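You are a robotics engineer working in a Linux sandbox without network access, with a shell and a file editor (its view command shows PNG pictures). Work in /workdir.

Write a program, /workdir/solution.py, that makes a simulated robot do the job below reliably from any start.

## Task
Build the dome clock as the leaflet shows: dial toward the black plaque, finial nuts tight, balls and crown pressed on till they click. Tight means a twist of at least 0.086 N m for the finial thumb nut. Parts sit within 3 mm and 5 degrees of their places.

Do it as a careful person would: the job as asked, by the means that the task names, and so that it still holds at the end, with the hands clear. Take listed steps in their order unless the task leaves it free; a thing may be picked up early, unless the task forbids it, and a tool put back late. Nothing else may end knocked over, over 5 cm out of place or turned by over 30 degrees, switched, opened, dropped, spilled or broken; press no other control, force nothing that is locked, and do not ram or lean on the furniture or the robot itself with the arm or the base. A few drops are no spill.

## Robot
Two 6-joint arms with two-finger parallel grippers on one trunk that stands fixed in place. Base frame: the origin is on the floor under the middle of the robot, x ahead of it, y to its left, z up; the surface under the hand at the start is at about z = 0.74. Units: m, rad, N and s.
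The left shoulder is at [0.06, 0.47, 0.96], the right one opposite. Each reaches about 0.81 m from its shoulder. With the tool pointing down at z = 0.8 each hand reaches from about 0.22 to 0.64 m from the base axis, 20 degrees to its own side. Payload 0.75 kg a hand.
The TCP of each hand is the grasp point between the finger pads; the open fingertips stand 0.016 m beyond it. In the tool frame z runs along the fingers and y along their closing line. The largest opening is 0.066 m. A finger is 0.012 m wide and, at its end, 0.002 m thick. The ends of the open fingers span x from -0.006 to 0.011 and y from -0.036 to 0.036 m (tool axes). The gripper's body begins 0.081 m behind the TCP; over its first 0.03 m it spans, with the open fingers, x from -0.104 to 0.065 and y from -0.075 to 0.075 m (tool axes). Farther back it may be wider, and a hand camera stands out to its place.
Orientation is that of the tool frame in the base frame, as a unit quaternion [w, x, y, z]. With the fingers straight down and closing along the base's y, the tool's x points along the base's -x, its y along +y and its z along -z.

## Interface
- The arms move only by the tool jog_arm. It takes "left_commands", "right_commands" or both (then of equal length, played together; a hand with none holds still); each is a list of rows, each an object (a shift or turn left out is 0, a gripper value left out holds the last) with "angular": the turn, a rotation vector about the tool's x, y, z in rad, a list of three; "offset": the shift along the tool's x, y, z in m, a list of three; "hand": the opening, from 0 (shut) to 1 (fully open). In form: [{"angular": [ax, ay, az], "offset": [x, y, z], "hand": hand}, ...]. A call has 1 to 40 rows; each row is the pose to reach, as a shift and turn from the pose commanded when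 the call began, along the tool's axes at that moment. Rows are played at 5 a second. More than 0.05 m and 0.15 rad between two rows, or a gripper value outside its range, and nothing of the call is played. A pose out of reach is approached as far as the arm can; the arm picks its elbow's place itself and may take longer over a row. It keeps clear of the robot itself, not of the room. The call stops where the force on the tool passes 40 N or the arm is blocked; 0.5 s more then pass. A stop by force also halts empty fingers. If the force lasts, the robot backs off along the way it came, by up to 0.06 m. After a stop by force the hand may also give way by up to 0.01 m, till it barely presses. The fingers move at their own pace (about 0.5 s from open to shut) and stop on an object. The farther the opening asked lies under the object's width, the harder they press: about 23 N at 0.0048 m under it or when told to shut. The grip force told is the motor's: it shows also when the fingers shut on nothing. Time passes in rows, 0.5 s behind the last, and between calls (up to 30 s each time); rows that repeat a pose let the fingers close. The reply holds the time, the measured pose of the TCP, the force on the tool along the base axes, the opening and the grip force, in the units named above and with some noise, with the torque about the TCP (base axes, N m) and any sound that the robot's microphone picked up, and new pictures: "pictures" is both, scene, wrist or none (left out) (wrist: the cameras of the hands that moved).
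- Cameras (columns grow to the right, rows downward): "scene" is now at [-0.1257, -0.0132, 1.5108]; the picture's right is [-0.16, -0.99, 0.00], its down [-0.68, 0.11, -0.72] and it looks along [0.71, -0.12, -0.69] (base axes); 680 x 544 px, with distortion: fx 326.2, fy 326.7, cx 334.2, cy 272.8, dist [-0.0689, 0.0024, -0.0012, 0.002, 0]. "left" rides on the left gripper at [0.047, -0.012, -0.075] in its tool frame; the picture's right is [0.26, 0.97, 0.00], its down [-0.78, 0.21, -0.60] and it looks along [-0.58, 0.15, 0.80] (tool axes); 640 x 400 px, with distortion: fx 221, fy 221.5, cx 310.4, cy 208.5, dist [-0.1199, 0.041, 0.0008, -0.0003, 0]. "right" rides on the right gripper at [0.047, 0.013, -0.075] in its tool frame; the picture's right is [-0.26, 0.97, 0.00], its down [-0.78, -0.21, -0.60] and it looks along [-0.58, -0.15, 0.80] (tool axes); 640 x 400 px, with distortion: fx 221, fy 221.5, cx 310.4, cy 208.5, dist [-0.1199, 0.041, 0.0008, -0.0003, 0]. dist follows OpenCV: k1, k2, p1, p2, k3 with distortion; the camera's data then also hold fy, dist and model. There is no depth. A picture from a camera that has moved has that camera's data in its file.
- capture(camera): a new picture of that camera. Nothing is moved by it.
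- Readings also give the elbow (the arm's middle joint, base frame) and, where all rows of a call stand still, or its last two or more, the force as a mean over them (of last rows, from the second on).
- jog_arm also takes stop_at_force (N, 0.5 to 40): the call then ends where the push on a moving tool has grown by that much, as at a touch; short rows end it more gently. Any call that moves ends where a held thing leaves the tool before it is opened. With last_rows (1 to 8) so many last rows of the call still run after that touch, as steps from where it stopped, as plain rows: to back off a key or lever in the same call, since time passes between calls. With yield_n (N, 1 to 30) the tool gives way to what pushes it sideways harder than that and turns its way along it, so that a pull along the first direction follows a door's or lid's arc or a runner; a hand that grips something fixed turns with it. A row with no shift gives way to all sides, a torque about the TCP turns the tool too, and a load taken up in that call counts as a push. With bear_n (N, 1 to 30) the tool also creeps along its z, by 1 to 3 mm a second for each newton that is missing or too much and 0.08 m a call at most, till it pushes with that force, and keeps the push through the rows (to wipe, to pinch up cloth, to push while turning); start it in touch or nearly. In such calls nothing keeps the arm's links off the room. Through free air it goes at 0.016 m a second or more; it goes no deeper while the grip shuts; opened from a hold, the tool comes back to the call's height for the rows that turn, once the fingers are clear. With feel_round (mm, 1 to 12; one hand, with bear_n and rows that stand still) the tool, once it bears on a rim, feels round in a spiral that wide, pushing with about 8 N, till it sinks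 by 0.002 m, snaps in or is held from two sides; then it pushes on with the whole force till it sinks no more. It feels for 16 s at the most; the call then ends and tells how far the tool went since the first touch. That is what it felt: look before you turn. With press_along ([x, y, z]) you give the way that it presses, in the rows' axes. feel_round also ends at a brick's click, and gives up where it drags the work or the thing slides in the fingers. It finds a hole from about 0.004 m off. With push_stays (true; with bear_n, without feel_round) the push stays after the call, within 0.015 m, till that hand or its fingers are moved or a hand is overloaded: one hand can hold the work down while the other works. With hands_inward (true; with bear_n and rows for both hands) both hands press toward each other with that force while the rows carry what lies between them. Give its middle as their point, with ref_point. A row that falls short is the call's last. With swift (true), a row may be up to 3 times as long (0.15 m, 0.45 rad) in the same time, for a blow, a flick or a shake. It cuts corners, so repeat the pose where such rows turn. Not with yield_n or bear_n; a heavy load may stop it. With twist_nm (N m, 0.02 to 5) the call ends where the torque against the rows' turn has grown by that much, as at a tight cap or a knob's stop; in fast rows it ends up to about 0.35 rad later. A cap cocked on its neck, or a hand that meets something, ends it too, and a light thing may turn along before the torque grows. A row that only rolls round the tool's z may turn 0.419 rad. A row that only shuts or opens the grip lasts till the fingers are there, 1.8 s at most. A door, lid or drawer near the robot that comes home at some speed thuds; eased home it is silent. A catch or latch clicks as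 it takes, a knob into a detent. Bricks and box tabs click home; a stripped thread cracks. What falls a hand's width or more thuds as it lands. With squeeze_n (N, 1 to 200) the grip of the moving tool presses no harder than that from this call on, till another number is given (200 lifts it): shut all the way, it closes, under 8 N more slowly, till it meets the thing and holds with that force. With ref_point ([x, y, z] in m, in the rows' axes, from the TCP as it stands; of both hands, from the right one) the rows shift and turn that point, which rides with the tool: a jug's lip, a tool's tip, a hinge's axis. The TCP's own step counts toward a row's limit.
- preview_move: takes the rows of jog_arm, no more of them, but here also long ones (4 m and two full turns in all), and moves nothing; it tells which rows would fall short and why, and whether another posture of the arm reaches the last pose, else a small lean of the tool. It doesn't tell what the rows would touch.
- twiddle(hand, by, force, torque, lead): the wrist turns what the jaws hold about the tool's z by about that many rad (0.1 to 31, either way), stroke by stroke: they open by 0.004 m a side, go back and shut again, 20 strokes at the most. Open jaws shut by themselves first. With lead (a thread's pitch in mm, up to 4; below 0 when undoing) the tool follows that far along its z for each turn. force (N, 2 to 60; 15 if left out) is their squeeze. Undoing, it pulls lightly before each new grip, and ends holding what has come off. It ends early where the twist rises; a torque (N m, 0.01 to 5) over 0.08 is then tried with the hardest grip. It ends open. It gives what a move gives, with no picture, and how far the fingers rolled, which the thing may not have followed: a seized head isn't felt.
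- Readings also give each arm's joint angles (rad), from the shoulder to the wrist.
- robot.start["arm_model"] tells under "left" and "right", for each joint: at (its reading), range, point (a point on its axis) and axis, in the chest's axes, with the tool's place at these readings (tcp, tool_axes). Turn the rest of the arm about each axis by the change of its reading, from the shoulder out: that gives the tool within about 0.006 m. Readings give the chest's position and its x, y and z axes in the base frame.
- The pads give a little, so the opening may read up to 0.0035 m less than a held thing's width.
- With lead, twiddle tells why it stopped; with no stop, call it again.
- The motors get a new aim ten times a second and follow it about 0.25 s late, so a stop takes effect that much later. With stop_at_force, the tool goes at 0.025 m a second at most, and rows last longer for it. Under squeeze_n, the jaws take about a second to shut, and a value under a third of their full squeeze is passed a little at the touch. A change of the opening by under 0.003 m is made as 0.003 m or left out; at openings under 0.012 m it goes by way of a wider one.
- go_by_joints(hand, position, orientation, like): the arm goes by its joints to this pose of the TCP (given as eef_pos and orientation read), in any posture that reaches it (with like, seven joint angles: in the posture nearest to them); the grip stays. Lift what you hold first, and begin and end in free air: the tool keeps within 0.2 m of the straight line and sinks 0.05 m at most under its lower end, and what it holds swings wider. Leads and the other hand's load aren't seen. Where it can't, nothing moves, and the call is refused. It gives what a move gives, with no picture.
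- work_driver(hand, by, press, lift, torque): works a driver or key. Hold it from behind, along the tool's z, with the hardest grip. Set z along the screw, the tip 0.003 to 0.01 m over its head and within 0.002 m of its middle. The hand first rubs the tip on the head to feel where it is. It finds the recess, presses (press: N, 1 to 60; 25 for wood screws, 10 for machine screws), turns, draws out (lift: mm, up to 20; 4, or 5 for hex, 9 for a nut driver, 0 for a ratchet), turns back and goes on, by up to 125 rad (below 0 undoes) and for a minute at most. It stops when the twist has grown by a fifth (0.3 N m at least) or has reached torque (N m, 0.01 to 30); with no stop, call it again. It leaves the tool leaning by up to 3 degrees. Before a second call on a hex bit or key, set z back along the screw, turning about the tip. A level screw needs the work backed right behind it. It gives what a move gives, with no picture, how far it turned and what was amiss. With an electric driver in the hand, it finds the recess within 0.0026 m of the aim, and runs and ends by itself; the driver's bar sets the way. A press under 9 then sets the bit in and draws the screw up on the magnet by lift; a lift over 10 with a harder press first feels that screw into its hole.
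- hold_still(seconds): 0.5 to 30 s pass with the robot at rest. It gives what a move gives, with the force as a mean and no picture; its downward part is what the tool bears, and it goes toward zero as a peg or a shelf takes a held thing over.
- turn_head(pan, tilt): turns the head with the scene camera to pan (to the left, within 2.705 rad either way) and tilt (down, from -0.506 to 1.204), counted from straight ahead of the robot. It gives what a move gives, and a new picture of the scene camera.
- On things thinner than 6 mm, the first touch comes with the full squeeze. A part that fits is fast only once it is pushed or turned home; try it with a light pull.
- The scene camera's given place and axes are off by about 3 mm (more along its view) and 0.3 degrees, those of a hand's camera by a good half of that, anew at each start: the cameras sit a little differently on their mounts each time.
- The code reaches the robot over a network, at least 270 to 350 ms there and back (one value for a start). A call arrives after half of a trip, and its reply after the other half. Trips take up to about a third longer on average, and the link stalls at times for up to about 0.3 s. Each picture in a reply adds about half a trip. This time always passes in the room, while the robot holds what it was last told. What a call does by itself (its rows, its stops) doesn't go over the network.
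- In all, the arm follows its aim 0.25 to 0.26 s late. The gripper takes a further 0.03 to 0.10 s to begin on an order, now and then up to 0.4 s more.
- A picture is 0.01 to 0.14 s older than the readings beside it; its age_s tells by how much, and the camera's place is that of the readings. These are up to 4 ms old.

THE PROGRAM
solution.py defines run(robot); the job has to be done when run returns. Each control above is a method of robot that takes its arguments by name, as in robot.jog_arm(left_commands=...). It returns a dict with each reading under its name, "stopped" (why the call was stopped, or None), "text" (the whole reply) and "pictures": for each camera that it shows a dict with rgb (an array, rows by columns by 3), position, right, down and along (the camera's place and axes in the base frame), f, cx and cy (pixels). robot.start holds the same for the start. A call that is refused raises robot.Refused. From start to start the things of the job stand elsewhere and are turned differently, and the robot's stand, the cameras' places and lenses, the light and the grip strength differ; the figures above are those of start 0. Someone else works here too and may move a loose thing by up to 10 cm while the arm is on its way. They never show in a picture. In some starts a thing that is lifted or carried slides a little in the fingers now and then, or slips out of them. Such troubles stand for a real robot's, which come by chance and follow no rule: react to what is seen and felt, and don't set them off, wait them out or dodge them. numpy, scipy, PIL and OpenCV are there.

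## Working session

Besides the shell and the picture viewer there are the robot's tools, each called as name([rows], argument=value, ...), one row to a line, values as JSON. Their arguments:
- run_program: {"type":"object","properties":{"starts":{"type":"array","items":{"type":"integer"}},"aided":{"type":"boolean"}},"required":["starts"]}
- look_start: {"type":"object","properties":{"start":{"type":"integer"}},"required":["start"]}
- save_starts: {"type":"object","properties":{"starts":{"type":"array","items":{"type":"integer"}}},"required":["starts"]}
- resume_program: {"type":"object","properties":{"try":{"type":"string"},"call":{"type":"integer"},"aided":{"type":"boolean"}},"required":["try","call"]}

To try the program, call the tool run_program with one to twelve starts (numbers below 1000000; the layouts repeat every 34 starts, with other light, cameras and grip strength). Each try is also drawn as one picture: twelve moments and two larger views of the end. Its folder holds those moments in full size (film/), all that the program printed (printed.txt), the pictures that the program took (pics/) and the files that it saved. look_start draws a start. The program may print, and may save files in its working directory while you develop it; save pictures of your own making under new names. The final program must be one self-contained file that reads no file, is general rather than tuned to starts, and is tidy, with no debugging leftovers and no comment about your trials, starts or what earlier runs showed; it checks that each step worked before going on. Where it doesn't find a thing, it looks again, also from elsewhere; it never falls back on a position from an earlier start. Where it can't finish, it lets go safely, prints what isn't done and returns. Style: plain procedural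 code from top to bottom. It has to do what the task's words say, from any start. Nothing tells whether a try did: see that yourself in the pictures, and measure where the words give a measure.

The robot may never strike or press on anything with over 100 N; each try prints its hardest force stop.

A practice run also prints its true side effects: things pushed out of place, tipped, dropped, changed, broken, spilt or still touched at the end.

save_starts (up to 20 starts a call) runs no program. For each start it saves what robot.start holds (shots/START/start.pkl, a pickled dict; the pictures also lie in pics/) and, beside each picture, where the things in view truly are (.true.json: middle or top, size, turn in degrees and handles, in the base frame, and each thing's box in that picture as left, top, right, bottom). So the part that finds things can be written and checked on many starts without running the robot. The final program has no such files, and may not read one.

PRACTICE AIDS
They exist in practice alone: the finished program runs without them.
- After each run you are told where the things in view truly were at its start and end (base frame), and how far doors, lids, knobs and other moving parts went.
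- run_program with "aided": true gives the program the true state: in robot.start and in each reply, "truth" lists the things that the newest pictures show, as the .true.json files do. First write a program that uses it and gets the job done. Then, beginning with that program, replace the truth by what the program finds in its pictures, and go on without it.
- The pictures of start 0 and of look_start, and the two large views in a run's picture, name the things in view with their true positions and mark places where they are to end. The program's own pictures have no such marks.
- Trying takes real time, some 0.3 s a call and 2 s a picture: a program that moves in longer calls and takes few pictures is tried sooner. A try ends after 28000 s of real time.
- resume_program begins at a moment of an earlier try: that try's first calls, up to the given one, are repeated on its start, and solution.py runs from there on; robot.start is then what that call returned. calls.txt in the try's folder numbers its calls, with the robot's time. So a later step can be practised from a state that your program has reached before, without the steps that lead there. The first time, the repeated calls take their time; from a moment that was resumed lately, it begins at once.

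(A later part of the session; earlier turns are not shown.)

```bash
cd /workdir; cat src/l_steps.py src/m_run.py
```

```text
# ---------------------------------------------------------------- bringing the base within reach of both hands

BASE_RADIUS = 0.079
# What it costs to clear a kind of thing out of the base's way.
BOTHER = {"board": np.inf, "block": np.inf, "pillar": 3.0, "platform": 3.0, "dome": 3.0, "nut": 0.3}


def distance_to_way(points, start, end):
    way = end - start
    share = np.clip((points[:, :2] - start) @ way / max(way @ way, 1e-9), 0, 1)
    return np.linalg.norm(points[:, :2] - start - share[:, None] * way, axis=1)


def in_the_way(goal):
    """The things that the base would come near if it slid straight to the goal."""
    start = place_of(THINGS["base"])[:2, 3]
    return [thing for thing in THINGS.values() if thing["name"] != "base" and thing["where"] == "loose"
            and distance_to_way(carry(place_of(thing), KINDS[thing["kind"]]["skin"][::7]), start, goal[:2, 3]).min()
            < BASE_RADIUS + 0.014]


def awkwardness(pose):
    """How hard the clock is to build there: each rod has to be near one shoulder, and the middle near both."""
    points = carry(pose, MM * np.array([[0, 0, 0], [-ROD, 0, 0], [ROD, 0, 0]]))[:, :2]
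    spans = np.array([np.linalg.norm(points - SHOULDER[hand][:2], axis=1) for hand in HANDS])
    tall = [middle_of(THINGS["dome"])[None]] if "dome" in THINGS else []
    room = np.linalg.norm(np.vstack(tall + [ROOM["leaflet"], [[9, 9, 9]]])[:, :2] - points[0], axis=1).min()
    return (max(spans[:, 1:].min(0).max() - 0.49, 0) / 0.035) ** 2 + (max(spans[:, 0].max() - 0.54, 0) / 0.035) ** 2 \
        + (max(0.26 - room, 0) / 0.06) ** 2


def work_pose():
    """The best pose for the base, counting the trouble of getting it there; None if it had best stay."""
    here, spots = place_of(THINGS["base"]), ROOM["table"]
    best = (awkwardness(here) - 1.5, None)
    for spot in spots[(ROOM["inside"] > BASE_RADIUS + 0.012) & (spots[:, 0] < 0.47) & (np.abs(spots[:, 1]) < 0.1)]:
        poses = [pose_of([*spot, TABLE], rot_z(yaw_of(here) + turn)) for turn in np.arange(-90, 91, 15) * DEG]
        cost, pose = min(((awkwardness(pose) + 0.6 * abs(wrap(yaw_of(pose) - yaw_of(here))), pose) for pose in poses),
                         key=lambda option: option[0])
        if cost < best[0]:
            cost += sum(BOTHER.get(thing["kind"], 1.0) for thing in in_the_way(pose))
            best = min(best, (cost, pose), key=lambda option: option[0])
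    return best[1]


def plan_drag(goal):
    """A grip with which one hand can slide the base to the goal, turning it as far as it can; that takes the wide grip."""
    here, cloud, best = place_of(THINGS["base"]), obstacles(["base"]), {"cost": np.inf}
    own, twist = carry(here, KINDS["base"]["skin"]).T, twist_between(here, goal)
    for share in (1, 0.5, 0):
        end = twisted(here, twist * [1, 1, 1, 1, 1, share])
        for hand in HANDS:
            for grip in filter(lambda grip: share == 0 or grip["width"] > 0.05, grips_on("base", here)):
                take = station(hand, here @ grip["grip"], LIFT)
                cost = take["cost"] + 3 * (1 - share) * abs(twist[5])
                way = [between(here, end, part) @ grip["grip"] for part in np.linspace(0, 1, 7)]
                path = cost < best["cost"] and joints_along(hand, way + [shifted(way[-1], LIFT * UP)], take["path"][0])
                if path:
                    cost += max(map(strain, path))
                    if cost < best["cost"]:
                        cost += crowding(take, grip["opening"], cloud, own) + crowding({"hand": hand, "path": path, "crowding": None},
                                                                                       grip["opening"], cloud)
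                    if cost < best["cost"]:
                        best = dict(grip, cost=cost, hand=hand, take=take, goal=end)
    if best["cost"] == np.inf:
        raise RuntimeError("no hand can take hold of the base")
    return best


def drag(plan):
    base, hand = THINGS["base"], plan["hand"]
    grasp(base, plan)
    start, grip = place_of(base), inverse(place_of(base)) @ tool_now(hand)
    count = 1 + int(max(gap(start, plan["goal"]) / 0.04, abs(twist_between(start, plan["goal"])[5]) / 0.35))
    for k in [*range(1, count + 1), count]:
        done = slide(hand, shifted(between(start, plan["goal"], k / count) @ grip, 0.001 * UP), pace=0.01)
        if not done or abs(width_now(hand) - plan["width"]) > 0.003:
            break
        pose = tool_now(hand) @ inverse(grip)
        put_disc(pose_of([*pose[:2, 3], TABLE], rot_z(yaw_of(pose))), 0.004 if k == count else 0.015)
    ARMS[hand]["trim"][:] = 0
    rest(hand)
    set_opening(hand, plan["opening"])
    rise(hand, LIFT)
    settle_base(40 * DEG)


def keep_free(start, end):
    spots = ROOM["table"]
    spots = spots[distance_to_way(spots, start[:2, 3], end[:2, 3]) < BASE_RADIUS + 0.015]
    ROOM["reserved"] = np.c_[spots, np.full(len(spots), TABLE)]


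def place_base():
    """Slides the base to where both hands reach it, clearing loose parts out of its way."""
    for _ in range(4):
        goal = work_pose()
        if goal is None:
            break
        keep_free(place_of(THINGS["base"]), goal)
        for thing in in_the_way(goal):
            if not shift_aside(thing["name"], lambda pose: plan_carry(thing, pose, all_round(pose, 4), LIFT)):
                raise RuntimeError("the %s can't be moved out of the base's way" % thing["kind"])
        drag(plan_drag(goal))
    keep_free(place_of(THINGS["base"]), place_of(THINGS["base"]))
    check_front("base")


# ---------------------------------------------------------------- the steps of the leaflet

# Heights of the seats above the base's underside (mm), and where the balls sit on the pendulum.
PILLAR_SEAT, PLATFORM_SEAT, DOME_SEAT = 28.0, 98.0, 19.5
NUT_STOP = 0.005  # a nut slides down its rod till it is so far above the platform
PINS = [spun(np.eye(4), (45 + 90 * k) * DEG) @ pose_of([PIN_CIRCLE * MM, 0, 18 * MM]) for k in range(4)]


def built(kind):
    return [thing for thing in THINGS.values() if thing["kind"] == kind and thing["where"] in ("built", "watched")]


def next_of(kind):
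    """The name of a part of this kind that is still to be put on: one in a hand, else the nearest."""
    left = [thing for thing in THINGS.values() if thing["kind"] == kind and thing["where"] in ("loose", *HANDS)]
    if not left:
        raise RuntimeError("a %s is not to be found" % kind)
    return min(left, key=lambda thing: (thing["where"] == "loose") * gap(place_of(thing), place_of(THINGS["base"])))["name"]


def vacant(seats, host, kind):
    places = [inverse(place_of(THINGS[host])) @ place_of(thing) for thing in built(kind)]
    return [seat for seat in seats if all(gap(seat, place) > 0.01 for place in places)]


def on_rods(height):
    return [pose_of(MM * np.array([side * ROD, 0, height])) for side in (-1, 1)]


def fit_pendulum():
    if not built("pendulum"):
        leave(seat_part("pendulum", "base", all_round(pose_of([0, 0, 28 * MM]), 4), (SOCKET_TOP - 28) * MM, 0.10))
    examine("pendulum", 8 * DEG)


def fit_balls():
    """Opposite pins take their balls in turn, so that the pendulum leans as little as can be."""
    while True:
        for ball in built("ball"):
            for _ in range(2):
                if not ball["clicked"]:
                    ball["clicked"] = press_on(ball, 0.0187, 0)
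                    examine("pendulum", 44 * DEG)
            if not ball["clicked"]:
                raise RuntimeError("a ball doesn't click")
        pins = vacant(PINS, "pendulum", "ball")
        if not pins:
            return
        if len(pins) == 3:
            pins = [max(pins, key=lambda pin: gap(pin, built("ball")[0]["mount"]))]
        name = next_of("ball")
        leave(seat_part(name, "pendulum", [pose for pin in pins for pose in all_round(pin)], 0.006, 0.075))
        THINGS[name]["clicked"] = False


def true_pendulum():
    """Turns the pendulum by its knob till its arms stand midway between the rods."""
    for _ in range(4):
        pendulum, base = THINGS["pendulum"], place_of(THINGS["base"])
        turn = wrap(yaw_of(base) - yaw_of(place_of(pendulum)), np.pi / 2)
        if abs(turn) < 2 * DEG:
            break
        goal = pose_of(place_of(pendulum)[:3, 3], rot_z(yaw_of(place_of(pendulum)) + turn))
        plan = plan_carry(pendulum, place_of(pendulum), [goal], LIFT)
        if not plan:
            raise RuntimeError("no hand can turn the pendulum")
        grasp(pendulum, plan)
        slide(plan["hand"], goal @ inverse(place_of(pendulum)) @ tool_now(plan["hand"]), pace=0.01, learn=False)
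        put("pendulum", goal, doubt_of(0.001))
        leave(plan)
        examine("pendulum", 20 * DEG)
    fasten(THINGS["pendulum"], "base", place_of(THINGS["pendulum"]))


def fit_pillars():
    while len(built("pillar")) < 2:
        seats = [pose for seat in vacant(on_rods(PILLAR_SEAT), "base", "pillar") for pose in all_round(seat)]
        leave(seat_part(next_of("pillar"), "base", seats, (ROD_TOP - PILLAR_SEAT) * MM, 0.125))


def fit_platform():
    leave(seat_part("platform", "base", all_round(pose_of([0, 0, PLATFORM_SEAT * MM]), 2), (ROD_TOP - PLATFORM_SEAT) * MM, 0.07))


def pinch_line(hand):
    """The upright plane midway between the pads, as a level direction and a distance along it."""
    tool = tool_now(hand)
    return tool[:2, 1], tool[:2, 1] @ carry(tool, ARMS[hand]["point"])[:2]


def regrip(hand, foot, back):
    """Opens, rolls back and shuts on the nut again. Each grip tells more of where its foot is, which is corrected."""
    last = pinch_line(hand)
    foot[:2] += last[0] * (last[1] - last[0] @ foot[:2])
    rest(hand, opening=0.026)
    if back:
        roll(hand, back)
    for attempt in range(3):
        if attempt:
            set_opening(hand, 0.026)
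        for _ in range(4):
            off, high = foot - carry(tool_now(hand), ARMS[hand]["point"]), tool_now(hand)[2, 3] - foot[2] - 0.0205
            if norm(off[:2]) < 0.001 and -0.0015 < high < 0.004:
                break
            rest(hand, off, np.clip(high / 0.003, -1, 1))
        set_opening(hand, 0)
        if not 0.011 < width_now(hand) < 0.019:
            raise RuntimeError("the fingers have lost the nut")
        line = pinch_line(hand)
        if abs(np.linalg.det([last[0], line[0]])) > 0.5:
            foot[:2] = np.linalg.solve([last[0], line[0]], [last[1], line[1]])
        else:
            foot[:2] += line[0] * (line[1] - line[0] @ foot[:2])
        if abs(carry(inverse(tool_now(hand)), foot + 0.0105 * UP)[0] - ARMS[hand]["point"][0]) < 0.0017:
            break
    rest(hand, down=np.clip(high / 0.003, -0.3, 0.8))


def twist_now(hand):
    return NOW["reply"][hand + "_wrist_torque"][2]


def screw_down(hand, foot):
    """Runs the nut down its rod stroke by stroke, then turns it slowly till the twist shows that it is tight."""
    free = []
    ARMS[hand]["point"] = np.array([0.001, 0, 0.01])
    rest(hand, down=1.0)
    for _ in range(22):
        left = 2.6 - MIRROR[hand] * joints_now(hand)[5]
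        count, stiff = max(int(left / 1.2), 1), False
        for _ in range(count):
            stiff = not roll(hand, left / count, twist_nm=0.2) or (len(free) > 3 and twist_now(hand) > np.median(free) + 0.075)
            if stiff:
                break
            free.append(twist_now(hand))
        if stiff:
            regrip(hand, foot, min(0.0, 0.5 - MIRROR[hand] * joints_now(hand)[5]))
            twists = [0.0, 0.0]
            for _ in range(14):
                roll(hand, 0.08)
                twists.append(twist_now(hand) - np.median(free))
                if np.median(twists[-3:]) > 0.115:
                    rest(hand, opening=0.026)
                    return
        regrip(hand, foot, -2.6 - MIRROR[hand] * joints_now(hand)[5])
    raise RuntimeError("a nut doesn't get tight")


def tighten(nut):
    """Takes a nut that sits on its rod from above and screws it down; the base may slide meanwhile."""
    pose = shifted(place_of(nut), NUT_STOP * UP)
    plan = plan_carry(nut, pose, [pose], LIFT, steepest=0)
    if not plan:
        raise RuntimeError("no hand can turn a nut")
    watch("base", doubt_of(0.001, 0.015))
    grasp(nut, dict(plan, grip=shifted(plan["grip"], NUT_STOP * UP)))
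    was, foot = place_of(nut)[:3, 3], place_of(nut)[:3, 3].copy()
    try:
        screw_down(plan["hand"], foot)
        nut["tight"] = True
    finally:
        put_disc(shifted(place_of(THINGS["base"]), foot - was), 0.008)
    rise(plan["hand"], 0.06)


def fit_nuts():
    while True:
        if not turn_known():
            for view in look_round(middle_of(THINGS["base"]), 0.16, [HANDS, HANDS]):
                take_in(view)
            examine_platform()
        slack = [nut for nut in built("nut") if not nut["tight"]]
        rods = vacant(on_rods(PLATFORM_SEAT + 3), "base", "nut")
        if slack:
            tighten(slack[0])
        elif rods:
            name = next_of("nut")
            THINGS[name]["tight"] = False
            leave(seat_part(name, "base", [pose for rod in rods for pose in all_round(rod)],
                            (ROD_TOP - PLATFORM_SEAT - 3) * MM, 0.06, short=NUT_STOP))
        else:
            return


def examine_platform():
    """The platform shows how the base is turned, once the nuts hide the rods."""
    platform, base = THINGS["platform"], THINGS["base"]
    mount = platform["mount"] if platform["where"] == "built" else inverse(place_of(base)) @ place_of(platform)
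    pose = place_of(examine("platform", 32 * DEG))
    put("base", pose_of(place_of(base)[:3, 3], rot_z(yaw_of(pose) - yaw_of(mount))), doubt_of(0.001, 0.01))
    fasten(platform, "base", pose)


def fit_movement():
    if not built("movement"):
        if THINGS["movement"]["where"] == "loose":
            check_front("movement")
        platform = examine("platform", 4 * DEG)
        turn = np.pi * (place_of(platform)[:3, 1] @ place_of(THINGS["base"])[:3, 1] < 0)
        leave(seat_part("movement", "platform", [pose_of([0, 0, 3 * MM], rot_z(turn))], 0.010, 0.07))
        fasten(platform, "base", place_of(platform))
    examine("movement", 4 * DEG)


def fit_crown():
    if not built("crown"):
        leave(seat_part("crown", "movement", all_round(pose_of([0, 0, 64.2 * MM])), 0.0078, 0.06))
    if not (press_on(THINGS["crown"], 0.0257, 0.009) or press_on(THINGS["crown"], 0.0257, 0.009)):
        raise RuntimeError("the crown doesn't click")
    fasten(THINGS["movement"], "base", place_of(THINGS["movement"]))


def fit_dome():
    leave(seat_part("dome", "base", all_round(pose_of([0, 0, DOME_SEAT * MM])), 0.0085, 0.205))


STEPS = [("finding the parts", survey), ("placing the base", place_base), ("the pendulum", fit_pendulum), ("the balls", fit_balls),
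         ("turning the pendulum true", true_pendulum), ("the pillars", fit_pillars), ("the platform", fit_platform),
         ("the nuts", fit_nuts), ("the movement", fit_movement), ("the crown", fit_crown), ("the dome", fit_dome),
         ("clearing the hands", park)]


# ---------------------------------------------------------------- the whole job

ATTEMPTS = 10


def stand_back():
    """After a mishap, a hand that is down among the things lets go of what isn't its load, and rises."""
    for hand in HANDS:
        if np.abs(joints_now(hand) - PARKED).max() > 0.15:
            rest(hand)
            if not held_by(hand) and width_now(hand) < 0.05:
                set_opening(hand, width_now(hand) + 0.009)
            if clearance(hand, joints_now(hand), width_now(hand), obstacles(), limit=0.05) < 0.04 or held_by(hand):
                rise(hand, 0.06)


def give_up():
    """Sets down what a hand still holds, and takes the arms away."""
    for action in (stand_back, unload, park):
        try:
            action()
        except (RuntimeError, NOW["robot"].Refused) as trouble:
            print("While giving up:", trouble)


def unload():
    for thing in filter(None, map(held_by, HANDS)):
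        shift_aside(thing["name"], lambda pose: {"cost": 0.0})


def carry_out(title, step):
    """Does one step; after a mishap it looks the table over and goes on from where things then are."""
    for attempt in range(ATTEMPTS):
        try:
            if attempt:
                stand_back()
                if step is not survey:
                    take_stock()
            step()
            return True
        except (RuntimeError, NOW["robot"].Refused) as trouble:
            print("At %s: %s." % (title, trouble))
    return False


def run(robot):
    NOW.update(robot=robot, reply=robot.start)
    for hand in HANDS:
        ARMS[hand]["aim"] = read_pose(robot.start, hand)
    for number, (title, step) in enumerate(STEPS):
        if not carry_out(title, step):
            give_up()
            print("Not done:", ", ".join(title for title, _ in STEPS[number:]))
            return
    print("The clock is built.")
```

```bash
cd /workdir; cat dev/H.py dev/du.py dev/dry.py dev/lg.py dev/v.py dev/ed.py
```

```text
"""dev harness: logs every call, keeps replies (pictures included) for later."""
import sys, time, traceback, os
sys.path.insert(0,'/workdir/dev')
from du import *
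import S
L={'f':None,'n':0,'replies':[],'tag':'','t0':0,'depth':0}
def say(*a,show=False):
    print(*a,file=L['f'],flush=True)
    if show: print(*a)
def tag(t): L['tag']=t; say('##',t)
def brief(r,h):
    p=S.true_pose(h,read_joints(r,h),read_pose(r,h))
    return f"{h[0].upper()} {np.round(p[:3,3]*1000,1)} F{r[h+'_wrist_force']} T{r[h+'_wrist_torque']} w{r[h+'_gripper_width']*1000:.1f} g{r[h+'_gripper_force']}"
class Proxy:
    def __init__(s,robot): s.robot=robot; s.start=robot.start; s.Refused=robot.Refused
    def __getattr__(s,control):
        def call(**a):
            try: r=getattr(s.robot,control)(**a)
            except s.robot.Refused as e:
                say('REFUSED',control,str(e)[:150]); L['n']+=L.get('count_refused',0); raise
            L['n']+=1
            h=a.get('hand') or ('left' if 'left_commands' in a else 'right' if 'right_commands' in a else None)
            extra=[l for l in r['text'].split('\n') if l and not l.startswith(('left_','right_','chest','head','time')) and 'joints allow' not in l]
            opts={k:v for k,v in a.items() if not k.endswith('commands') and k not in('hand','position','orientation','like') and v!='none'}
            say(f"{L['n']:4d} {r.get('time',0):6.1f}/{time.time()-L['t0']:.0f} {control[:6]}{len(a.get(str(h)+'_commands',[]))}",brief(r,h) if h and h+'_eef_pos' in r else '',opts or '',r['stopped'] or '',extra or '')
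            k=dict(r,tag=L['tag'],n=L['n'],errors={c:e.copy() for c,e in S.ERRORS.items()},args=a); k.pop('text')
            if r.get('pictures'):
                k['things']={t['name']:(t['kind'],t['where'],S.place_of(t)) for t in S.THINGS.values()}
                k['pictures']={c:dict(p,rgb=cv2.imencode('.jpg',p['rgb'][...,::-1],[cv2.IMWRITE_JPEG_QUALITY,97,cv2.IMWRITE_JPEG_SAMPLING_FACTOR,cv2.IMWRITE_JPEG_SAMPLING_FACTOR_444])[1]) for c,p in r['pictures'].items()}
            L['replies'].append(k); L['time']=r.get('time',L.get('time',0))
            if r.get('truth'): L['truth']=r['truth']
            return r
        return call
def short(x):
    if isinstance(x,dict):
        if 'name' in x: return x['name']
        if 'cost' in x and 'hand' in x:
            t=x.get('take',{}).get('tool'); u=x.get('set',{}).get('tool')
            return f"<{x['hand'][0]} c{x['cost']:.1f}"+''.join(f" lean{tilt_of(p@FLIP)/DEG:.0f}" for p in (t,u) if p is not None)+'>'
        if 'camera' in x: return 'view'+str(x.get('seen',''))
        return 'dict'
    if isinstance(x,np.ndarray): return str(np.round(x[:3,3]*1000,1))+f'y{yaw_of(x)/DEG:.1f}t{tilt_of(x)/DEG:.1f}' if x.shape==(4,4) else str(np.round(x,4)) if x.size<7 else 'arr'
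    if isinstance(x,(list,tuple)): return str(list(x)) if all(isinstance(y,str) for y in x) else f'[{len(x)}]'
    if isinstance(x,float): return f'{x:.4f}'
    return '' if callable(x) else str(x)
def trace(name,after=None,before=True):
    f=getattr(S,name)
    def g(*a,**k):
        if before: say('>',name,*[short(x) for x in a])
        out=f(*a,**k)
        if after: say('<',name,after(out,*a))
        return out
    setattr(S,name,g)
def state(names=None): return '; '.join(f"{t['name']}:{t['where'][0]} {short(place_of(t))}" for t in S.THINGS.values() if names is None or t['name'] in names)
def begin(robot,n=0):
    robot=Proxy(robot)
    L.update(f=open('log.txt','w'),n=n,replies=[],t0=time.time())
    S.NOW.update(robot=robot,reply=robot.start)
    for h in HANDS: S.ARMS[h]['aim']=read_pose(robot.start,h)
    L['replies'].append(dict(robot.start,tag='start',n=n))
    S.print=lambda *a: say('!!',L['n'],*a,show=True)
    for n in ('take','set_down','seat_part','leave','drag','settle_base','tighten','take_stock','stand_back','search','preview','bring'): trace(n)
    trace('press_on',lambda o,*a:o); trace('examine',lambda o,*a:short(place_of(o)))
    trace('check_front',lambda o,n:state([n])); trace('front_evidence',lambda o,*a:'%.2f'%o,False)
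    trace('notice',lambda o,*a:' '.join(x.replace(' ','') for x in o),False)
    trace('measure_held',lambda o,t,*a:f"{o} {short(t['in_hand'])}",False)
    trace('find',lambda o,n,v:state(n),False); trace('find_turn',lambda o,t,*a:f"{o} {short(place_of(t))}",False)
    trace('find_rods',lambda o,*a:state(['base']),False)
    trace('let_down',lambda o,h,g,e,s:f"{o} miss {np.round(miss(h,g)*1e3,1)} short {s*1e3:.1f} q3 {joints_now(h)[2]:.2f}"); trace('lower',lambda o,h,g,*a:f"{o} miss {np.round(miss(h,g)*1e3,1)}",False)
    return robot
def end():
    pickle.dump(L['replies'],open('log.pkl','wb')); say('calls %d sim %.0f real %.0f'%(L['n'],L.get('time',0),time.time()-L['t0']),show=True)
STATE=('THINGS','STAYS','DOUBT','ERRORS','ARMS','ROOM','COLOUR_GAIN')
def checkpoint(name):
    pickle.dump((L['n'],{k:getattr(S,k) for k in STATE}),open(f'ck_{name}.pkl','wb')); say('CHECKPOINT',name,L['n'],'|',state())
def restore(path):
    n,d=pickle.load(open(path,'rb')); L['n']=n
    for k,v in d.items():
        o=getattr(S,k)
        if isinstance(o,list): o[:]=v
        else: o.clear(); o.update(v)
def guarded(f):
    def run(robot):
        robot=begin(robot)
        try: f(robot)
        except Exception: say(traceback.format_exc()[-700:],show=True)
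        finally: end()
    return run
def job(first=0,last=99,attempts=None):
    if attempts: S.ATTEMPTS=attempts
    for k,(title,step) in enumerate(S.STEPS):
        if first<=k<=last:
            tag(title)
            if not S.carry_out(title,step):
                say('FAILED at',title,show=True); checkpoint('fail'); return
            checkpoint(str(k))
def replies(run):
    R=pickle.load(open(glob.glob(f'/workdir/runs/{run}*/log.pkl')[0],'rb'))
    return {r['n']:r for r in R}
def view_at(R,n,cam=None,errors=True):
    r=R[n]; cam=cam or list(r['pictures'])[0]; p=r['pictures'][cam]
    if p['rgb'].ndim<3: p['rgb']=cv2.imdecode(p['rgb'],1)[...,::-1]
    if errors and 'errors' in r:
        for c,e in r['errors'].items(): S.ERRORS[c]=e.copy()
    v=view_of(r,cam); v['n']=n; v['tag']=r['tag']; v['things']=r.get('things'); return v
def ori(az,lean=0): return rot_z(az*DEG)@rot_y(-lean*DEG)@FLIP[:3,:3]
def true(*names):
    for t in L.get('truth',[]):
        if NAMES.get(t['name']) in names: say('   TRUE',t['name'],t['centre'],'yaw',t['yaw'],'tilt',t['tilt'],t['foot_top_z'])
import sys; sys.path.insert(0,'/workdir/dev')
import build
if open('/workdir/dev/S.py').read()!=build.source(): open('/workdir/dev/S.py','w').write(build.source())
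import S, pickle, json, glob, numpy as np, cv2
from S import *
from sheet import *
from dl import truth
np.set_printoptions(suppress=True,linewidth=200,precision=2)
def load(run,tags=None):
    V=[]
    for i,r in enumerate(pickle.load(open(f'/workdir/runs/{run}/log.pkl','rb'))):
        for c in r.get('pictures',{}):
            if (tags is None or r['tag'] in tags) and c+'_eef_pos' in r:
                v=view_of(r,c); v['i']=i; v['tag']=r['tag']; v['truth']=r.get('truth'); V.append(v)
    return V
def overlay(view,items,box=None,zoom=3,edges=False,size=None,gain=1):
    """items: (body,pose,stuff)"""
    H,W=view['covered'].shape
    if box is None:
        P=np.vstack([pixels_of(view,carry(p,np.vstack(b['corners']))) for b,p,*_ in items]); lo=P.min(0);hi=P.max(0); c=(lo+hi)/2; r=min((hi-lo).max()/2+8,200)
        box=(int(c[0]-r),int(c[1]-r),int(c[0]-r)+int(2*r),int(c[1]-r)+int(2*r))
    if size: zoom=size/(box[2]-box[0])
    im=Image.fromarray(np.clip(view['rgb']*gain,0,255).astype(np.uint8)).crop(box); im=im.resize((round(im.size[0]*zoom),round(im.size[1]*zoom)),Image.BICUBIC); d=ImageDraw.Draw(im)
    for b,p,*st in items:
        eye=carry(inverse(p),view['pose'][:3,3]); X,_,_=outline(b,eye,4/zoom/view['focal'][0],0.3/221)
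        for u in (pixels_of(view,carry(p,X))-box[:2]+.5)*zoom-.5: d.point(tuple(np.round(u)),fill=(255,0,255)); d.point(tuple(np.round(u)+[1,0]),fill=(255,0,255))
        if edges and st:
            for u in (edge_terms(view,b,p,st[0],3)[3]-box[:2]+.5)*zoom-.5: d.point(tuple(np.round(u)),fill=(0,255,255))
    return im
def cal12():
    for h,e in (('left',[7.9,-1.0,3.3,-25.5,-19.0,24.9, -2.9,-1.7,.5, 5.3,-1.1, -1.6,-.4,.6,-1.3,-2.9,1.0]),('right',[1.5,-14.9,1.5,-1.1,-32.7,61.2, -6.4,-.2,-.6, -3.7,10.4, -.6,-.2,-1.2,.5,-3.3,.4])): ERRORS[h][:]=np.array(e)/1000
def rectified(view,centre,half,size=400,up=None,gain=1):
    """A virtual pinhole view looking straight at 'centre', +-half m across, vertical up."""
    eye=view['pose'][:3,3]; z=unit(np.array(centre)-eye); up=UP if up is None else np.array(up,float)
    x=unit(np.cross(z,up)); y=np.cross(z,x)
    g=(np.arange(size)+.5)/size*2-1
    P=np.array(centre)+half*(g[None,:,None]*x+g[:,None,None]*y)
    px=pixels_of(view,P).astype(np.float32)
    im=cv2.remap(view['rgb'],px[...,0],px[...,1],cv2.INTER_CUBIC)
    def proj(X):
        d=np.asarray(X)-eye; d=d/(d@z)[...,None]*norm(np.array(centre)-eye)
        return np.stack([d@x,d@y],-1)/half*size/2+size/2-.5
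    return Image.fromarray(np.clip(im*gain,0,255).astype(np.uint8)),proj
def show(view,centre,half,items=(),size=400,up=None,gain=1,step=3):
    im,proj=rectified(view,centre,half,size,up,gain); d=ImageDraw.Draw(im)
    for b,p,*st in items:
        eye=carry(inverse(p),view['pose'][:3,3]); dist=norm(np.array(centre)-view['pose'][:3,3])
        X,_,_=outline(b,eye,step*2*half/size/dist,0.2/221)
        for u in proj(carry(p,X)): d.point(tuple(np.round(u)),fill=(255,0,255))
    return im
NAMES={'clock base':'base','pendulum':'pendulum','clock pillar':'pillar','clock platform':'platform','clock movement':'movement','glass dome':'dome','pendulum ball':'ball','finial thumb nut':'nut','clock crown':'crown','clock parts board':'board','crown block':'block'}
def truth_poses(T):
    out=[]
    for t in T:
        k=NAMES.get(t['name'])
        if not k: continue
        x,y,z=t['centre']; R=rot_z(t['yaw']*DEG); foot=t['foot_top_z'][0]
        if k in('nut','crown') and t['tilt']>45:
            R=R@rot_z(np.pi*(k=='crown'))@rot_y(np.pi/2); p=np.array([x,y,foot+{'nut':.008,'crown':.0084}[k]])-R[:,2]*{'nut':.014,'crown':.017}[k]
        else: p=np.array([x,y,.7595 if k=='platform' and abs(foot-.76)<.002 else foot])+R@[0,{'base':.001,'movement':.002}.get(k,0),0]
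        out.append((k,pose_of(p,R)))
    return out
def seed(T,noise=0,spread=None,rng=np.random.default_rng(0)):
    THINGS.clear(); STAYS.clear(); n={}
    for k,p in truth_poses(T):
        n[k]=n.get(k,-1)+1; name=k+(' %d'%(n[k]+1) if k in('ball','nut','pillar') else '')
        put(name,twisted(p,np.r_[rng.normal(size=2)*noise,0,0,0,rng.normal()*noise*5]),np.array([.01,.01,.0003,.002,.002,.1]) if spread is None else spread)
def compare(T):
    P=truth_poses(T); out=[]
    for t in THINGS.values():
        c=[p for k,p in P if k==t['kind']]
        if not c: continue
        p=place_of(t); mid=KINDS[t['kind']]['features'][0][0]['middle']*(t['kind'] in('nut','crown','ball')); q=min(c,key=lambda q:gap(p,q)); n=KINDS[t['kind']]['turns']
        ang=wrap(yaw_of(p)-yaw_of(q),2*np.pi/n)/DEG if n else np.arccos(np.clip(p[:3,2]@q[:3,2],-1,1))/DEG
        out.append((t['name'],(carry(p,mid)-carry(q,mid))*1e3,ang,len(t['stay']['sightings'])))
    return out
def pcompare(T): print('; '.join(f"{n} {d[0]:.1f},{d[1]:.1f},{d[2]:.1f} {a:.1f}° n{k}" for n,d,a,k in compare(T)))
"""kinematic dry run: dry.py layouts... (no vision, no physics)"""
import sys,time,traceback; sys.path.insert(0,'/workdir/dev'); sys.path.insert(0,'/workdir/tmp')
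from du import *
import S
V='-v' in sys.argv
Q={}; W={}; C={'t':0,'want':None}; EV=[]
class Robot:
    class Refused(Exception): pass
S.NOW['robot']=Robot
def reply():
    r={'stopped':None,'text':''}
    for h in HANDS:
        p=tool_at(h,Q[h]); x,y,z,w=Rotation.from_matrix(p[:3,:3]).as_quat()
        r.update({h+'_eef_pos':p[:3,3],h+'_orientation':[w,x,y,z],h+'_joint angles':np.insert(Q[h],2,0),h+'_gripper_width':W[h],h+'_wrist_force':[0,0,0],h+'_wrist_torque':[0,0,0]})
    S.NOW['reply']=r; return r
def check(h):
    th=held_by(h)
def slide(h,goal,**k):
    st=tool_now(h)
    for s in np.linspace(0,1,6)[1:]:
        q=true_joints(h,between(st,goal,s),Q[h])
        if q is None: raise RuntimeError('slide out of reach')
        if (q<JOINT_LOW).any() or (q>JOINT_HIGH).any(): raise RuntimeError('slide joint limit')
        Q[h]=q
    reply(); C['t']+=1.8; return True
def swing(h,q,splits=2): C['t']+=3; Q[h]=np.array(q); reply(); return True
def set_opening(h,o,**k):
    W[h]=o if o>0 or C['want'] is None else C['want']; C['want']=None if o==0 else C['want']; reply(); C['t']+=1.5
def picture(h):
    C['t']+=1.3; return {'pose':tool_now(h)@MOUNT[h],'seen':list(THINGS),'camera':h}
reach0=S.reach_for
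def reach_for(t,plan):
    reach0(t,plan); C['want']=plan['width']
    EV.append(f"take {t['name']} {plan['hand'][0]} lean{tilt_of(plan['take']['tool']@FLIP)/DEG:.0f} c{plan['cost']:.1f}")
sd0=S.set_down
def set_down(t,plan): EV.append(f"  down {np.round(plan['goal'][:2,3],2)} tilt{tilt_of(plan['goal'])/DEG:.0f}"); sd0(t,plan)
drag0=S.drag
def drag(plan):
    a=place_of(THINGS['base']); drag0(plan); b=place_of(THINGS['base']); EV.append(f"  drag {np.round(a[:2,3],2)} {yaw_of(a)/DEG:.0f} -> {np.round(b[:2,3],2)} {yaw_of(b)/DEG:.0f}")
def press(h,g,f,**k): S.NOW['heard']='snap'; return True
def screw(h,f): C['t']+=70; set_opening(h,.026)
def ft(thing,views,within): return 2
def sink(h,g): return slide(h,g)
for k,f in dict(slide=slide,swing=swing,set_opening=set_opening,picture=picture,look=picture,take_in=lambda v:v,notice=lambda v,n=None:list(THINGS),measure_held=lambda *a:True,
  sink=sink,let_down=lambda h,g,e,s:slide(h,shifted(g,s*UP)),nudge=lambda *a:None,rest=lambda *a,**k:True,press=press,screw_down=screw,find_turn=ft,find_rods=lambda v,w:put('base',place_of(THINGS['base']),doubt_of(.001)),
  front_evidence=lambda *a:1.,reach_for=reach_for,set_down=set_down,drag=drag,take_stock=lambda:None).items(): setattr(S,k,f)
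def layout(i):
    st=pickle.load(open(f'/workdir/shots/{i}/start.pkl','rb'))
    map_room(view_of(st,'scene')); ROOM['reserved']=np.zeros((0,3))
    seed(truth(i))
    for h in HANDS: Q[h]=PARKED.copy(); W[h]=WIDEST
    reply()
if __name__=='__main__':
  for i in [int(a) for a in sys.argv[1:] if a[0]!='-']:
    layout(i); C['t']=0; EV.clear(); t0=time.time(); times=[]; res='ok'
    for title,step in S.STEPS[1:]:
        t1=time.time()
        try: step()
        except RuntimeError as e: res=f'FAIL {title}: {e}'; break
        except Exception: res=traceback.format_exc(); break
        times.append(round(time.time()-t1))
    b=place_of(THINGS['base'])
    print(i,res,'sim %.0f'%C['t'],'cpu',times,'downs',sum('down' in e for e in EV),'drags',sum('drag' in e for e in EV),'maxc',max([float(e.split(' c')[-1]) for e in EV if e.startswith('take')]+[0]),np.round(b[:2,3],2),round(yaw_of(b)/DEG),flush=True)
    if V: print('   '+'; '.join(EV))
"""lg.py run [from] [to] [T] [s]: compact log (s: steps only)"""
import sys,re,glob
a=int(sys.argv[2]) if len(sys.argv)>2 else 0; b=int(sys.argv[3]) if len(sys.argv)>3 else 99999; n=0; out=[]; steps='s' in sys.argv[4:]
for l in open(glob.glob(f'/workdir/runs/{sys.argv[1]}*/log.txt')[0]):
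    m=re.match(r' *(\d+) +[\d./]+ (\w+) ',l)
    if m: n=int(m.group(1))
    if not a<=n<=b: continue
    if steps and (m and not re.search(r"\['|stop",l) or l.startswith(('< notice','< lower','< align','< measure_held True','> bring','> preview','> leave'))): continue
    l=re.sub(r", 'press_along': \[[^]]*\]","",l.rstrip()); l=re.sub(r' T\[[^]]*\]','',l) if 'T' not in sys.argv[4:] else l; l=l.replace("{'pictures': 'wrist'}",'pic').replace('jog_ar','j'); l=re.sub(r' +',' ',l)
    l=re.sub(r' [\d.]+/\d+ ',' ',l); l=re.sub(r' g[\d.]+','',l) if 'g' not in sys.argv[4:] else l
    if l.startswith('<') and out and not steps: out[-1]+=' '+l
    else: out.append((f'{n} ' if steps and not m else '')+l)
print('\n'.join(x[:(700 if 'CHECKP' in x and 'c' in sys.argv[4:] else 30 if 'CHECKP' in x else 300)] for x in out))
"""v.py run n1,n2,... [half mm] [thing|tcp] [size]: rectified crops with the believed outlines"""
import sys; sys.path.insert(0,'/workdir/dev')
from H import *
R=replies(sys.argv[1]); ns=[int(x) for x in sys.argv[2].split(',')]; half=float(sys.argv[3])/1000 if len(sys.argv)>3 else 0; what=sys.argv[4] if len(sys.argv)>4 else 'tcp'; size=int(sys.argv[5]) if len(sys.argv)>5 else 400
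ims=[]; ns=[next(m for m in sorted(R) if m>=n and R[m].get('pictures')) for n in ns]
for n in ns:
    v=view_at(R,n); items=[(b,p) for k,w,p in v['things'].values() for b,st in KINDS[k]['features'] if carry(inverse(v['pose'])@p,b['middle'])[2]>0.02]
    if not half:
        ims.append(overlay(v,items,box=(0,0)+v['rgb'].shape[1::-1],zoom=1)); continue
    c=carry(v['tool'],[.003,0,float(what[3:] or 12)/1000]) if what.startswith('tcp') else carry(v['things'][what][2],KINDS[v['things'][what][0]]['solid']['middle'])
    up=None if abs(unit(c-v['pose'][:3,3])[2])<.8 else -v['tool'][:3,0]
    ims.append(show(v,c,half,items,size,up=up,gain=1.3,step=6))
sheet(ims,min(len(ims),(1280//ims[0].size[0])),'/workdir/tmp/v.png',ns)
def sub(p,a,b,n=1):
    p='/workdir/src/'+p+'.py'; s=open(p).read(); assert s.count(a)>=1,(p,a); open(p,'w').write(s.replace(a,b) if n==0 else s.replace(a,b,n))
def redef(p,name,text):
    """replaces a top-level function by the text ('' removes it)"""
    import re
    p='/workdir/src/'+p+'.py'; s=open(p).read(); a=s.index('def '+name+'(')
    m=re.search(r'\n\n\n(?=\S)|\Z',s[a:]); b=a+m.start()
    text=text.strip('\n')
    s=s[:a]+text+s[b:]+('\n' if b==len(s) else '') if text else s[:a]+s[b+3:]
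    open(p,'w').write(s)
```

```bash
cd /workdir; (python dev/dry.py -v 5 13 18 27 4 25 > tmp/dry1.txt 2>&1 &) ; cat tmp/plan.py
```

```text
import sys; sys.path.insert(0,'/workdir/dev')
from du import *
from PIL import Image, ImageDraw
def draw(poses,title='',sc=420,extra=()):
    W,H=int(1.1*sc),int(.62*sc); im=Image.new('RGB',(W,H),(40,80,60)); d=ImageDraw.Draw(im)
    f=lambda p:(W/2-p[1]*sc,H-(p[0]-.15)*sc)
    for h in HANDS:
        for r,c in((.58,(90,130,110)),):
            s=f(SHOULDER[h]); d.ellipse([s[0]-r*sc,s[1]-r*sc,s[0]+r*sc,s[1]+r*sc],outline=c)
    col={'board':(150,110,70),'block':(170,130,90),'base':(200,170,40),'dome':(120,170,200),'ball':(255,80,80),'nut':(80,255,80),'crown':(255,80,255),'movement':(255,255,255),'pendulum':(0,255,255)}
    for k,p in sorted(poses,key=lambda kp:kp[0]!='board'):
        for c in KINDS[k]['solid']['corners']:
            P=np.array([f(x) for x in carry(p,c)],np.float32); h=cv2.convexHull(P)[:,0]; d.polygon([tuple(x) for x in h],fill=col.get(k,(230,200,90)))
        if k=='base':
            for s in(-1,1): u=f(carry(p,[s*.049,0,0])); d.ellipse([u[0]-2,u[1]-2,u[0]+2,u[1]+2],fill=(0,0,0))
            d.line([f(p[:3,3]),f(carry(p,[0,-.077,0]))],fill=(0,0,0))
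    for P in extra:
        for x in P: d.point(f(x),fill=(255,255,255))
    d.text((2,2),title); return im
if __name__=='__main__':
    for part in (0,1):
        ims=[draw(truth_poses(truth(i)),str(i)) for i in range(17*part,17*part+17)]
        sheet(ims,3,f'/workdir/tmp/sheet{part}.png')
```

View /workdir/start0/pics/000_scene.png

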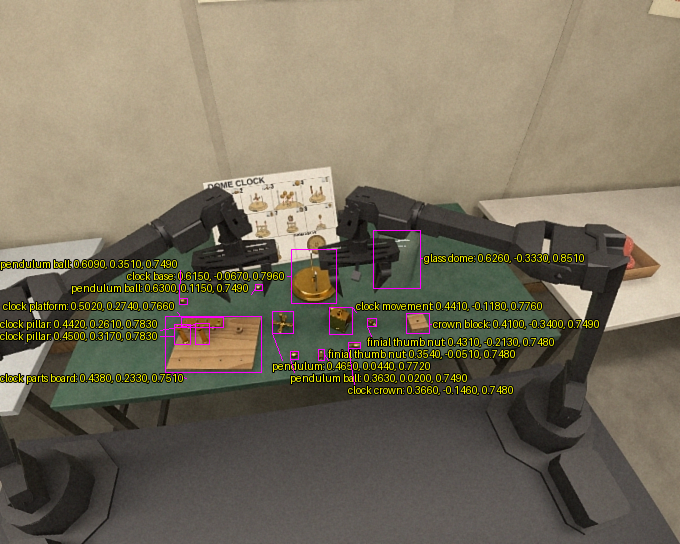

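run_program(starts=[200,201,202], aided=true)

```text
start 200: the program ran to its end; ended at 960 s after 569 calls; force stops 0; side effects: clock nut0 is still touched; picture: runs/032_start200/film.png
truly, at the start (base frame, m): clock base middle [0.504, 0.113, 0.796], turned -145.0 degrees; pendulum middle [0.447, 0.535, 0.772], turned 21.0 degrees; clock pillar middle [0.508, 0.442, 0.783], turned -88.0 degrees; clock pillar middle [0.51, 0.386, 0.783], turned -88.0 degrees; clock platform middle [0.567, 0.409, 0.766], turned -88.0 degrees; clock movement middle [0.453, -0.091, 0.776], turned 30.0 degrees; glass dome middle [0.573, -0.307, 0.851], turned 139.0 degrees; pendulum ball middle [0.472, 0.254, 0.757], turned 50.0 degrees; pendulum ball middle [0.396, 0.282, 0.749], turned 76.0 degrees; pendulum ball middle [0.382, 0.352, 0.749], turned -135.0 degrees; pendulum ball middle [0.383, 0.477, 0.749], turned 158.0 degrees; finial thumb nut middle [0.363, 0.106, 0.748], turned 7.0 degrees; finial thumb nut middle [0.352, 0.249, 0.748], turned 116.0 degrees; clock crown middle [0.633, -0.154, 0.748], turned 77.0 degrees; crown block middle [0.41, -0.19, 0.749], turned -90.0 degrees; clock parts board middle [0.511, 0.357, 0.751], turned -88.0 degrees
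truly, at the end (base frame, m): clock base middle [0.384, -0.002, 0.796], turned -98.0 degrees; pendulum middle [0.385, -0.003, 0.8], turned -8.0 degrees; clock pillar middle [0.378, -0.051, 0.803], turned 143.0 degrees; clock pillar middle [0.392, 0.046, 0.803], turned -126.0 degrees; clock platform middle [0.385, -0.003, 0.844], turned -98.0 degrees; clock movement middle [0.453, -0.091, 0.776], turned 30.0 degrees; glass dome middle [0.573, -0.307, 0.851], turned 139.0 degrees; pendulum ball middle [0.37, 0.017, 0.796], turned 132.0 degrees; pendulum ball middle [0.365, -0.018, 0.796], turned 98.0 degrees; finial thumb nut middle [0.329, 0.169, 0.965], turned 27.0 degrees; finial thumb nut middle [0.352, 0.249, 0.748], turned 116.0 degrees; clock crown middle [0.633, -0.154, 0.748], turned 77.0 degrees; clock parts board middle [0.51, 0.357, 0.751], turned -88.0 degrees; crown block middle [0.41, -0.19, 0.749], turned -90.0 degrees
!! 137 At the pendulum: the pendulum is not to be found.
!! 560 At the nuts: the left arm was stopped on its way.
!! 563 At the nuts: the left arm was stopped on its way.
FAILED at the nuts
calls 563 sim 959 real 706

start 201: the program ran to its end; ended at 449 s after 250 calls; force stops 0; side effects: none; picture: runs/032_start201/film.png
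truly, at the start (base frame, m): clock base middle [0.517, 0.094, 0.796], turned -86.0 degrees; pendulum middle [0.286, 0.218, 0.772], turned -159.0 degrees; clock pillar middle [0.375, 0.51, 0.783], turned -95.0 degrees; clock pillar middle [0.369, 0.454, 0.783], turned -95.0 degrees; clock platform middle [0.429, 0.469, 0.766], turned -95.0 degrees; clock movement middle [0.5, 0.247, 0.776], turned -123.0 degrees; glass dome middle [0.566, -0.183, 0.851], turned 170.0 degrees; pendulum ball middle [0.496, 0.329, 0.749], turned 151.0 degrees; pendulum ball middle [0.51, 0.414, 0.749], turned -127.0 degrees; pendulum ball middle [0.549, 0.335, 0.749], turned 76.0 degrees; pendulum ball middle [0.264, 0.121, 0.749], turned 89.0 degrees; finial thumb nut middle [0.376, 0.104, 0.748], turned -20.0 degrees; finial thumb nut middle [0.421, -0.063, 0.748], turned -160.0 degrees; clock crown middle [0.287, 0.05, 0.748], turned 30.0 degrees; crown block middle [0.31, -0.14, 0.749], turned -90.0 degrees; clock parts board middle [0.367, 0.425, 0.751], turned -95.0 degrees
truly, at the end (base frame, m): clock base middle [0.297, 0.002, 0.796], turned -85.0 degrees; pendulum middle [0.296, 0.004, 0.8], turned -175.0 degrees; clock pillar middle [0.375, 0.51, 0.783], turned -95.0 degrees; clock pillar middle [0.369, 0.454, 0.783], turned -95.0 degrees; clock platform middle [0.429, 0.469, 0.766], turned -95.0 degrees; clock movement middle [0.5, 0.247, 0.776], turned -123.0 degrees; glass dome middle [0.566, -0.183, 0.851], turned 170.0 degrees; pendulum ball middle [0.51, 0.414, 0.749], turned -127.0 degrees; pendulum ball middle [0.549, 0.335, 0.749], turned 76.0 degrees; pendulum ball middle [0.278, 0.02, 0.794], turned -126.0 degrees; finial thumb nut middle [0.385, -0.218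, 0.748], turned -27.0 degrees; finial thumb nut middle [0.421, -0.063, 0.748], turned -160.0 degrees; clock crown middle [0.402, -0.136, 0.748], turned 151.0 degrees; clock parts board middle [0.367, 0.425, 0.751], turned -95.0 degrees
!! 244 At the balls: the ball is not where it was.
!! 250 At the balls: no hand can get a look there.
FAILED at the balls
calls 250 sim 448 real 357

start 202: the program ran to its end; ended at 160 s after 82 calls; force stops 0; side effects: none; picture: runs/032_start202/film.png
truly, at the start (base frame, m): clock base middle [0.49, -0.001, 0.796], turned 78.0 degrees; pendulum middle [0.391, 0.307, 0.78], turned -130.0 degrees; clock pillar middle [0.511, 0.415, 0.783], turned -122.0 degrees; clock pillar middle [0.481, 0.368, 0.783], turned -122.0 degrees; clock platform middle [0.541, 0.355, 0.766], turned -122.0 degrees; clock movement middle [0.374, -0.308, 0.776], turned 15.0 degrees; glass dome middle [0.42, -0.18, 0.851], turned -91.0 degrees; pendulum ball middle [0.257, 0.065, 0.749], turned -15.0 degrees; pendulum ball middle [0.37, 0.528, 0.749], turned 179.0 degrees; pendulum ball middle [0.279, 0.299, 0.749], turned 164.0 degrees; pendulum ball middle [0.46, 0.155, 0.749], turned -37.0 degrees; finial thumb nut middle [0.296, 0.002, 0.748], turned -135.0 degrees; finial thumb nut middle [0.351, 0.117, 0.748], turned 61.0 degrees; clock crown middle [0.351, -0.046, 0.748], turned -43.0 degrees; crown block middle [0.31, -0.24, 0.749], turned -90.0 degrees; clock parts board middle [0.465, 0.344, 0.751], turned -122.0 degrees
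truly, at the end (base frame, m): clock base middle [0.49, -0.001, 0.796], turned 78.0 degrees; pendulum middle [0.391, 0.307, 0.78], turned -130.0 degrees; clock pillar middle [0.511, 0.415, 0.783], turned -122.0 degrees; clock pillar middle [0.481, 0.368, 0.783], turned -122.0 degrees; clock platform middle [0.541, 0.355, 0.766], turned -122.0 degrees; clock movement middle [0.374, -0.308, 0.776], turned 15.0 degrees; glass dome middle [0.42, -0.18, 0.851], turned -91.0 degrees; pendulum ball middle [0.29, 0.168, 0.749], turned -15.0 degrees; pendulum ball middle [0.37, 0.528, 0.749], turned 179.0 degrees; pendulum ball middle [0.279, 0.299, 0.749], turned 164.0 degrees; pendulum ball middle [0.46, 0.155, 0.749], turned -37.0 degrees; finial thumb nut middle [0.359, 0.016, 0.748], turned -108.0 degrees; finial thumb nut middle [0.351, 0.117, 0.748], turned 61.0 degrees; clock crown middle [0.351, -0.046, 0.748], turned -43.0 degrees; crown block middle [0.31, -0.24, 0.749], turned -90.0 degrees
!! 76 At placing the base: the nut is not where it was.
!! 82 At placing the base: no hand can get a look there.
FAILED at placing the base
calls 82 sim 160 real 132
```

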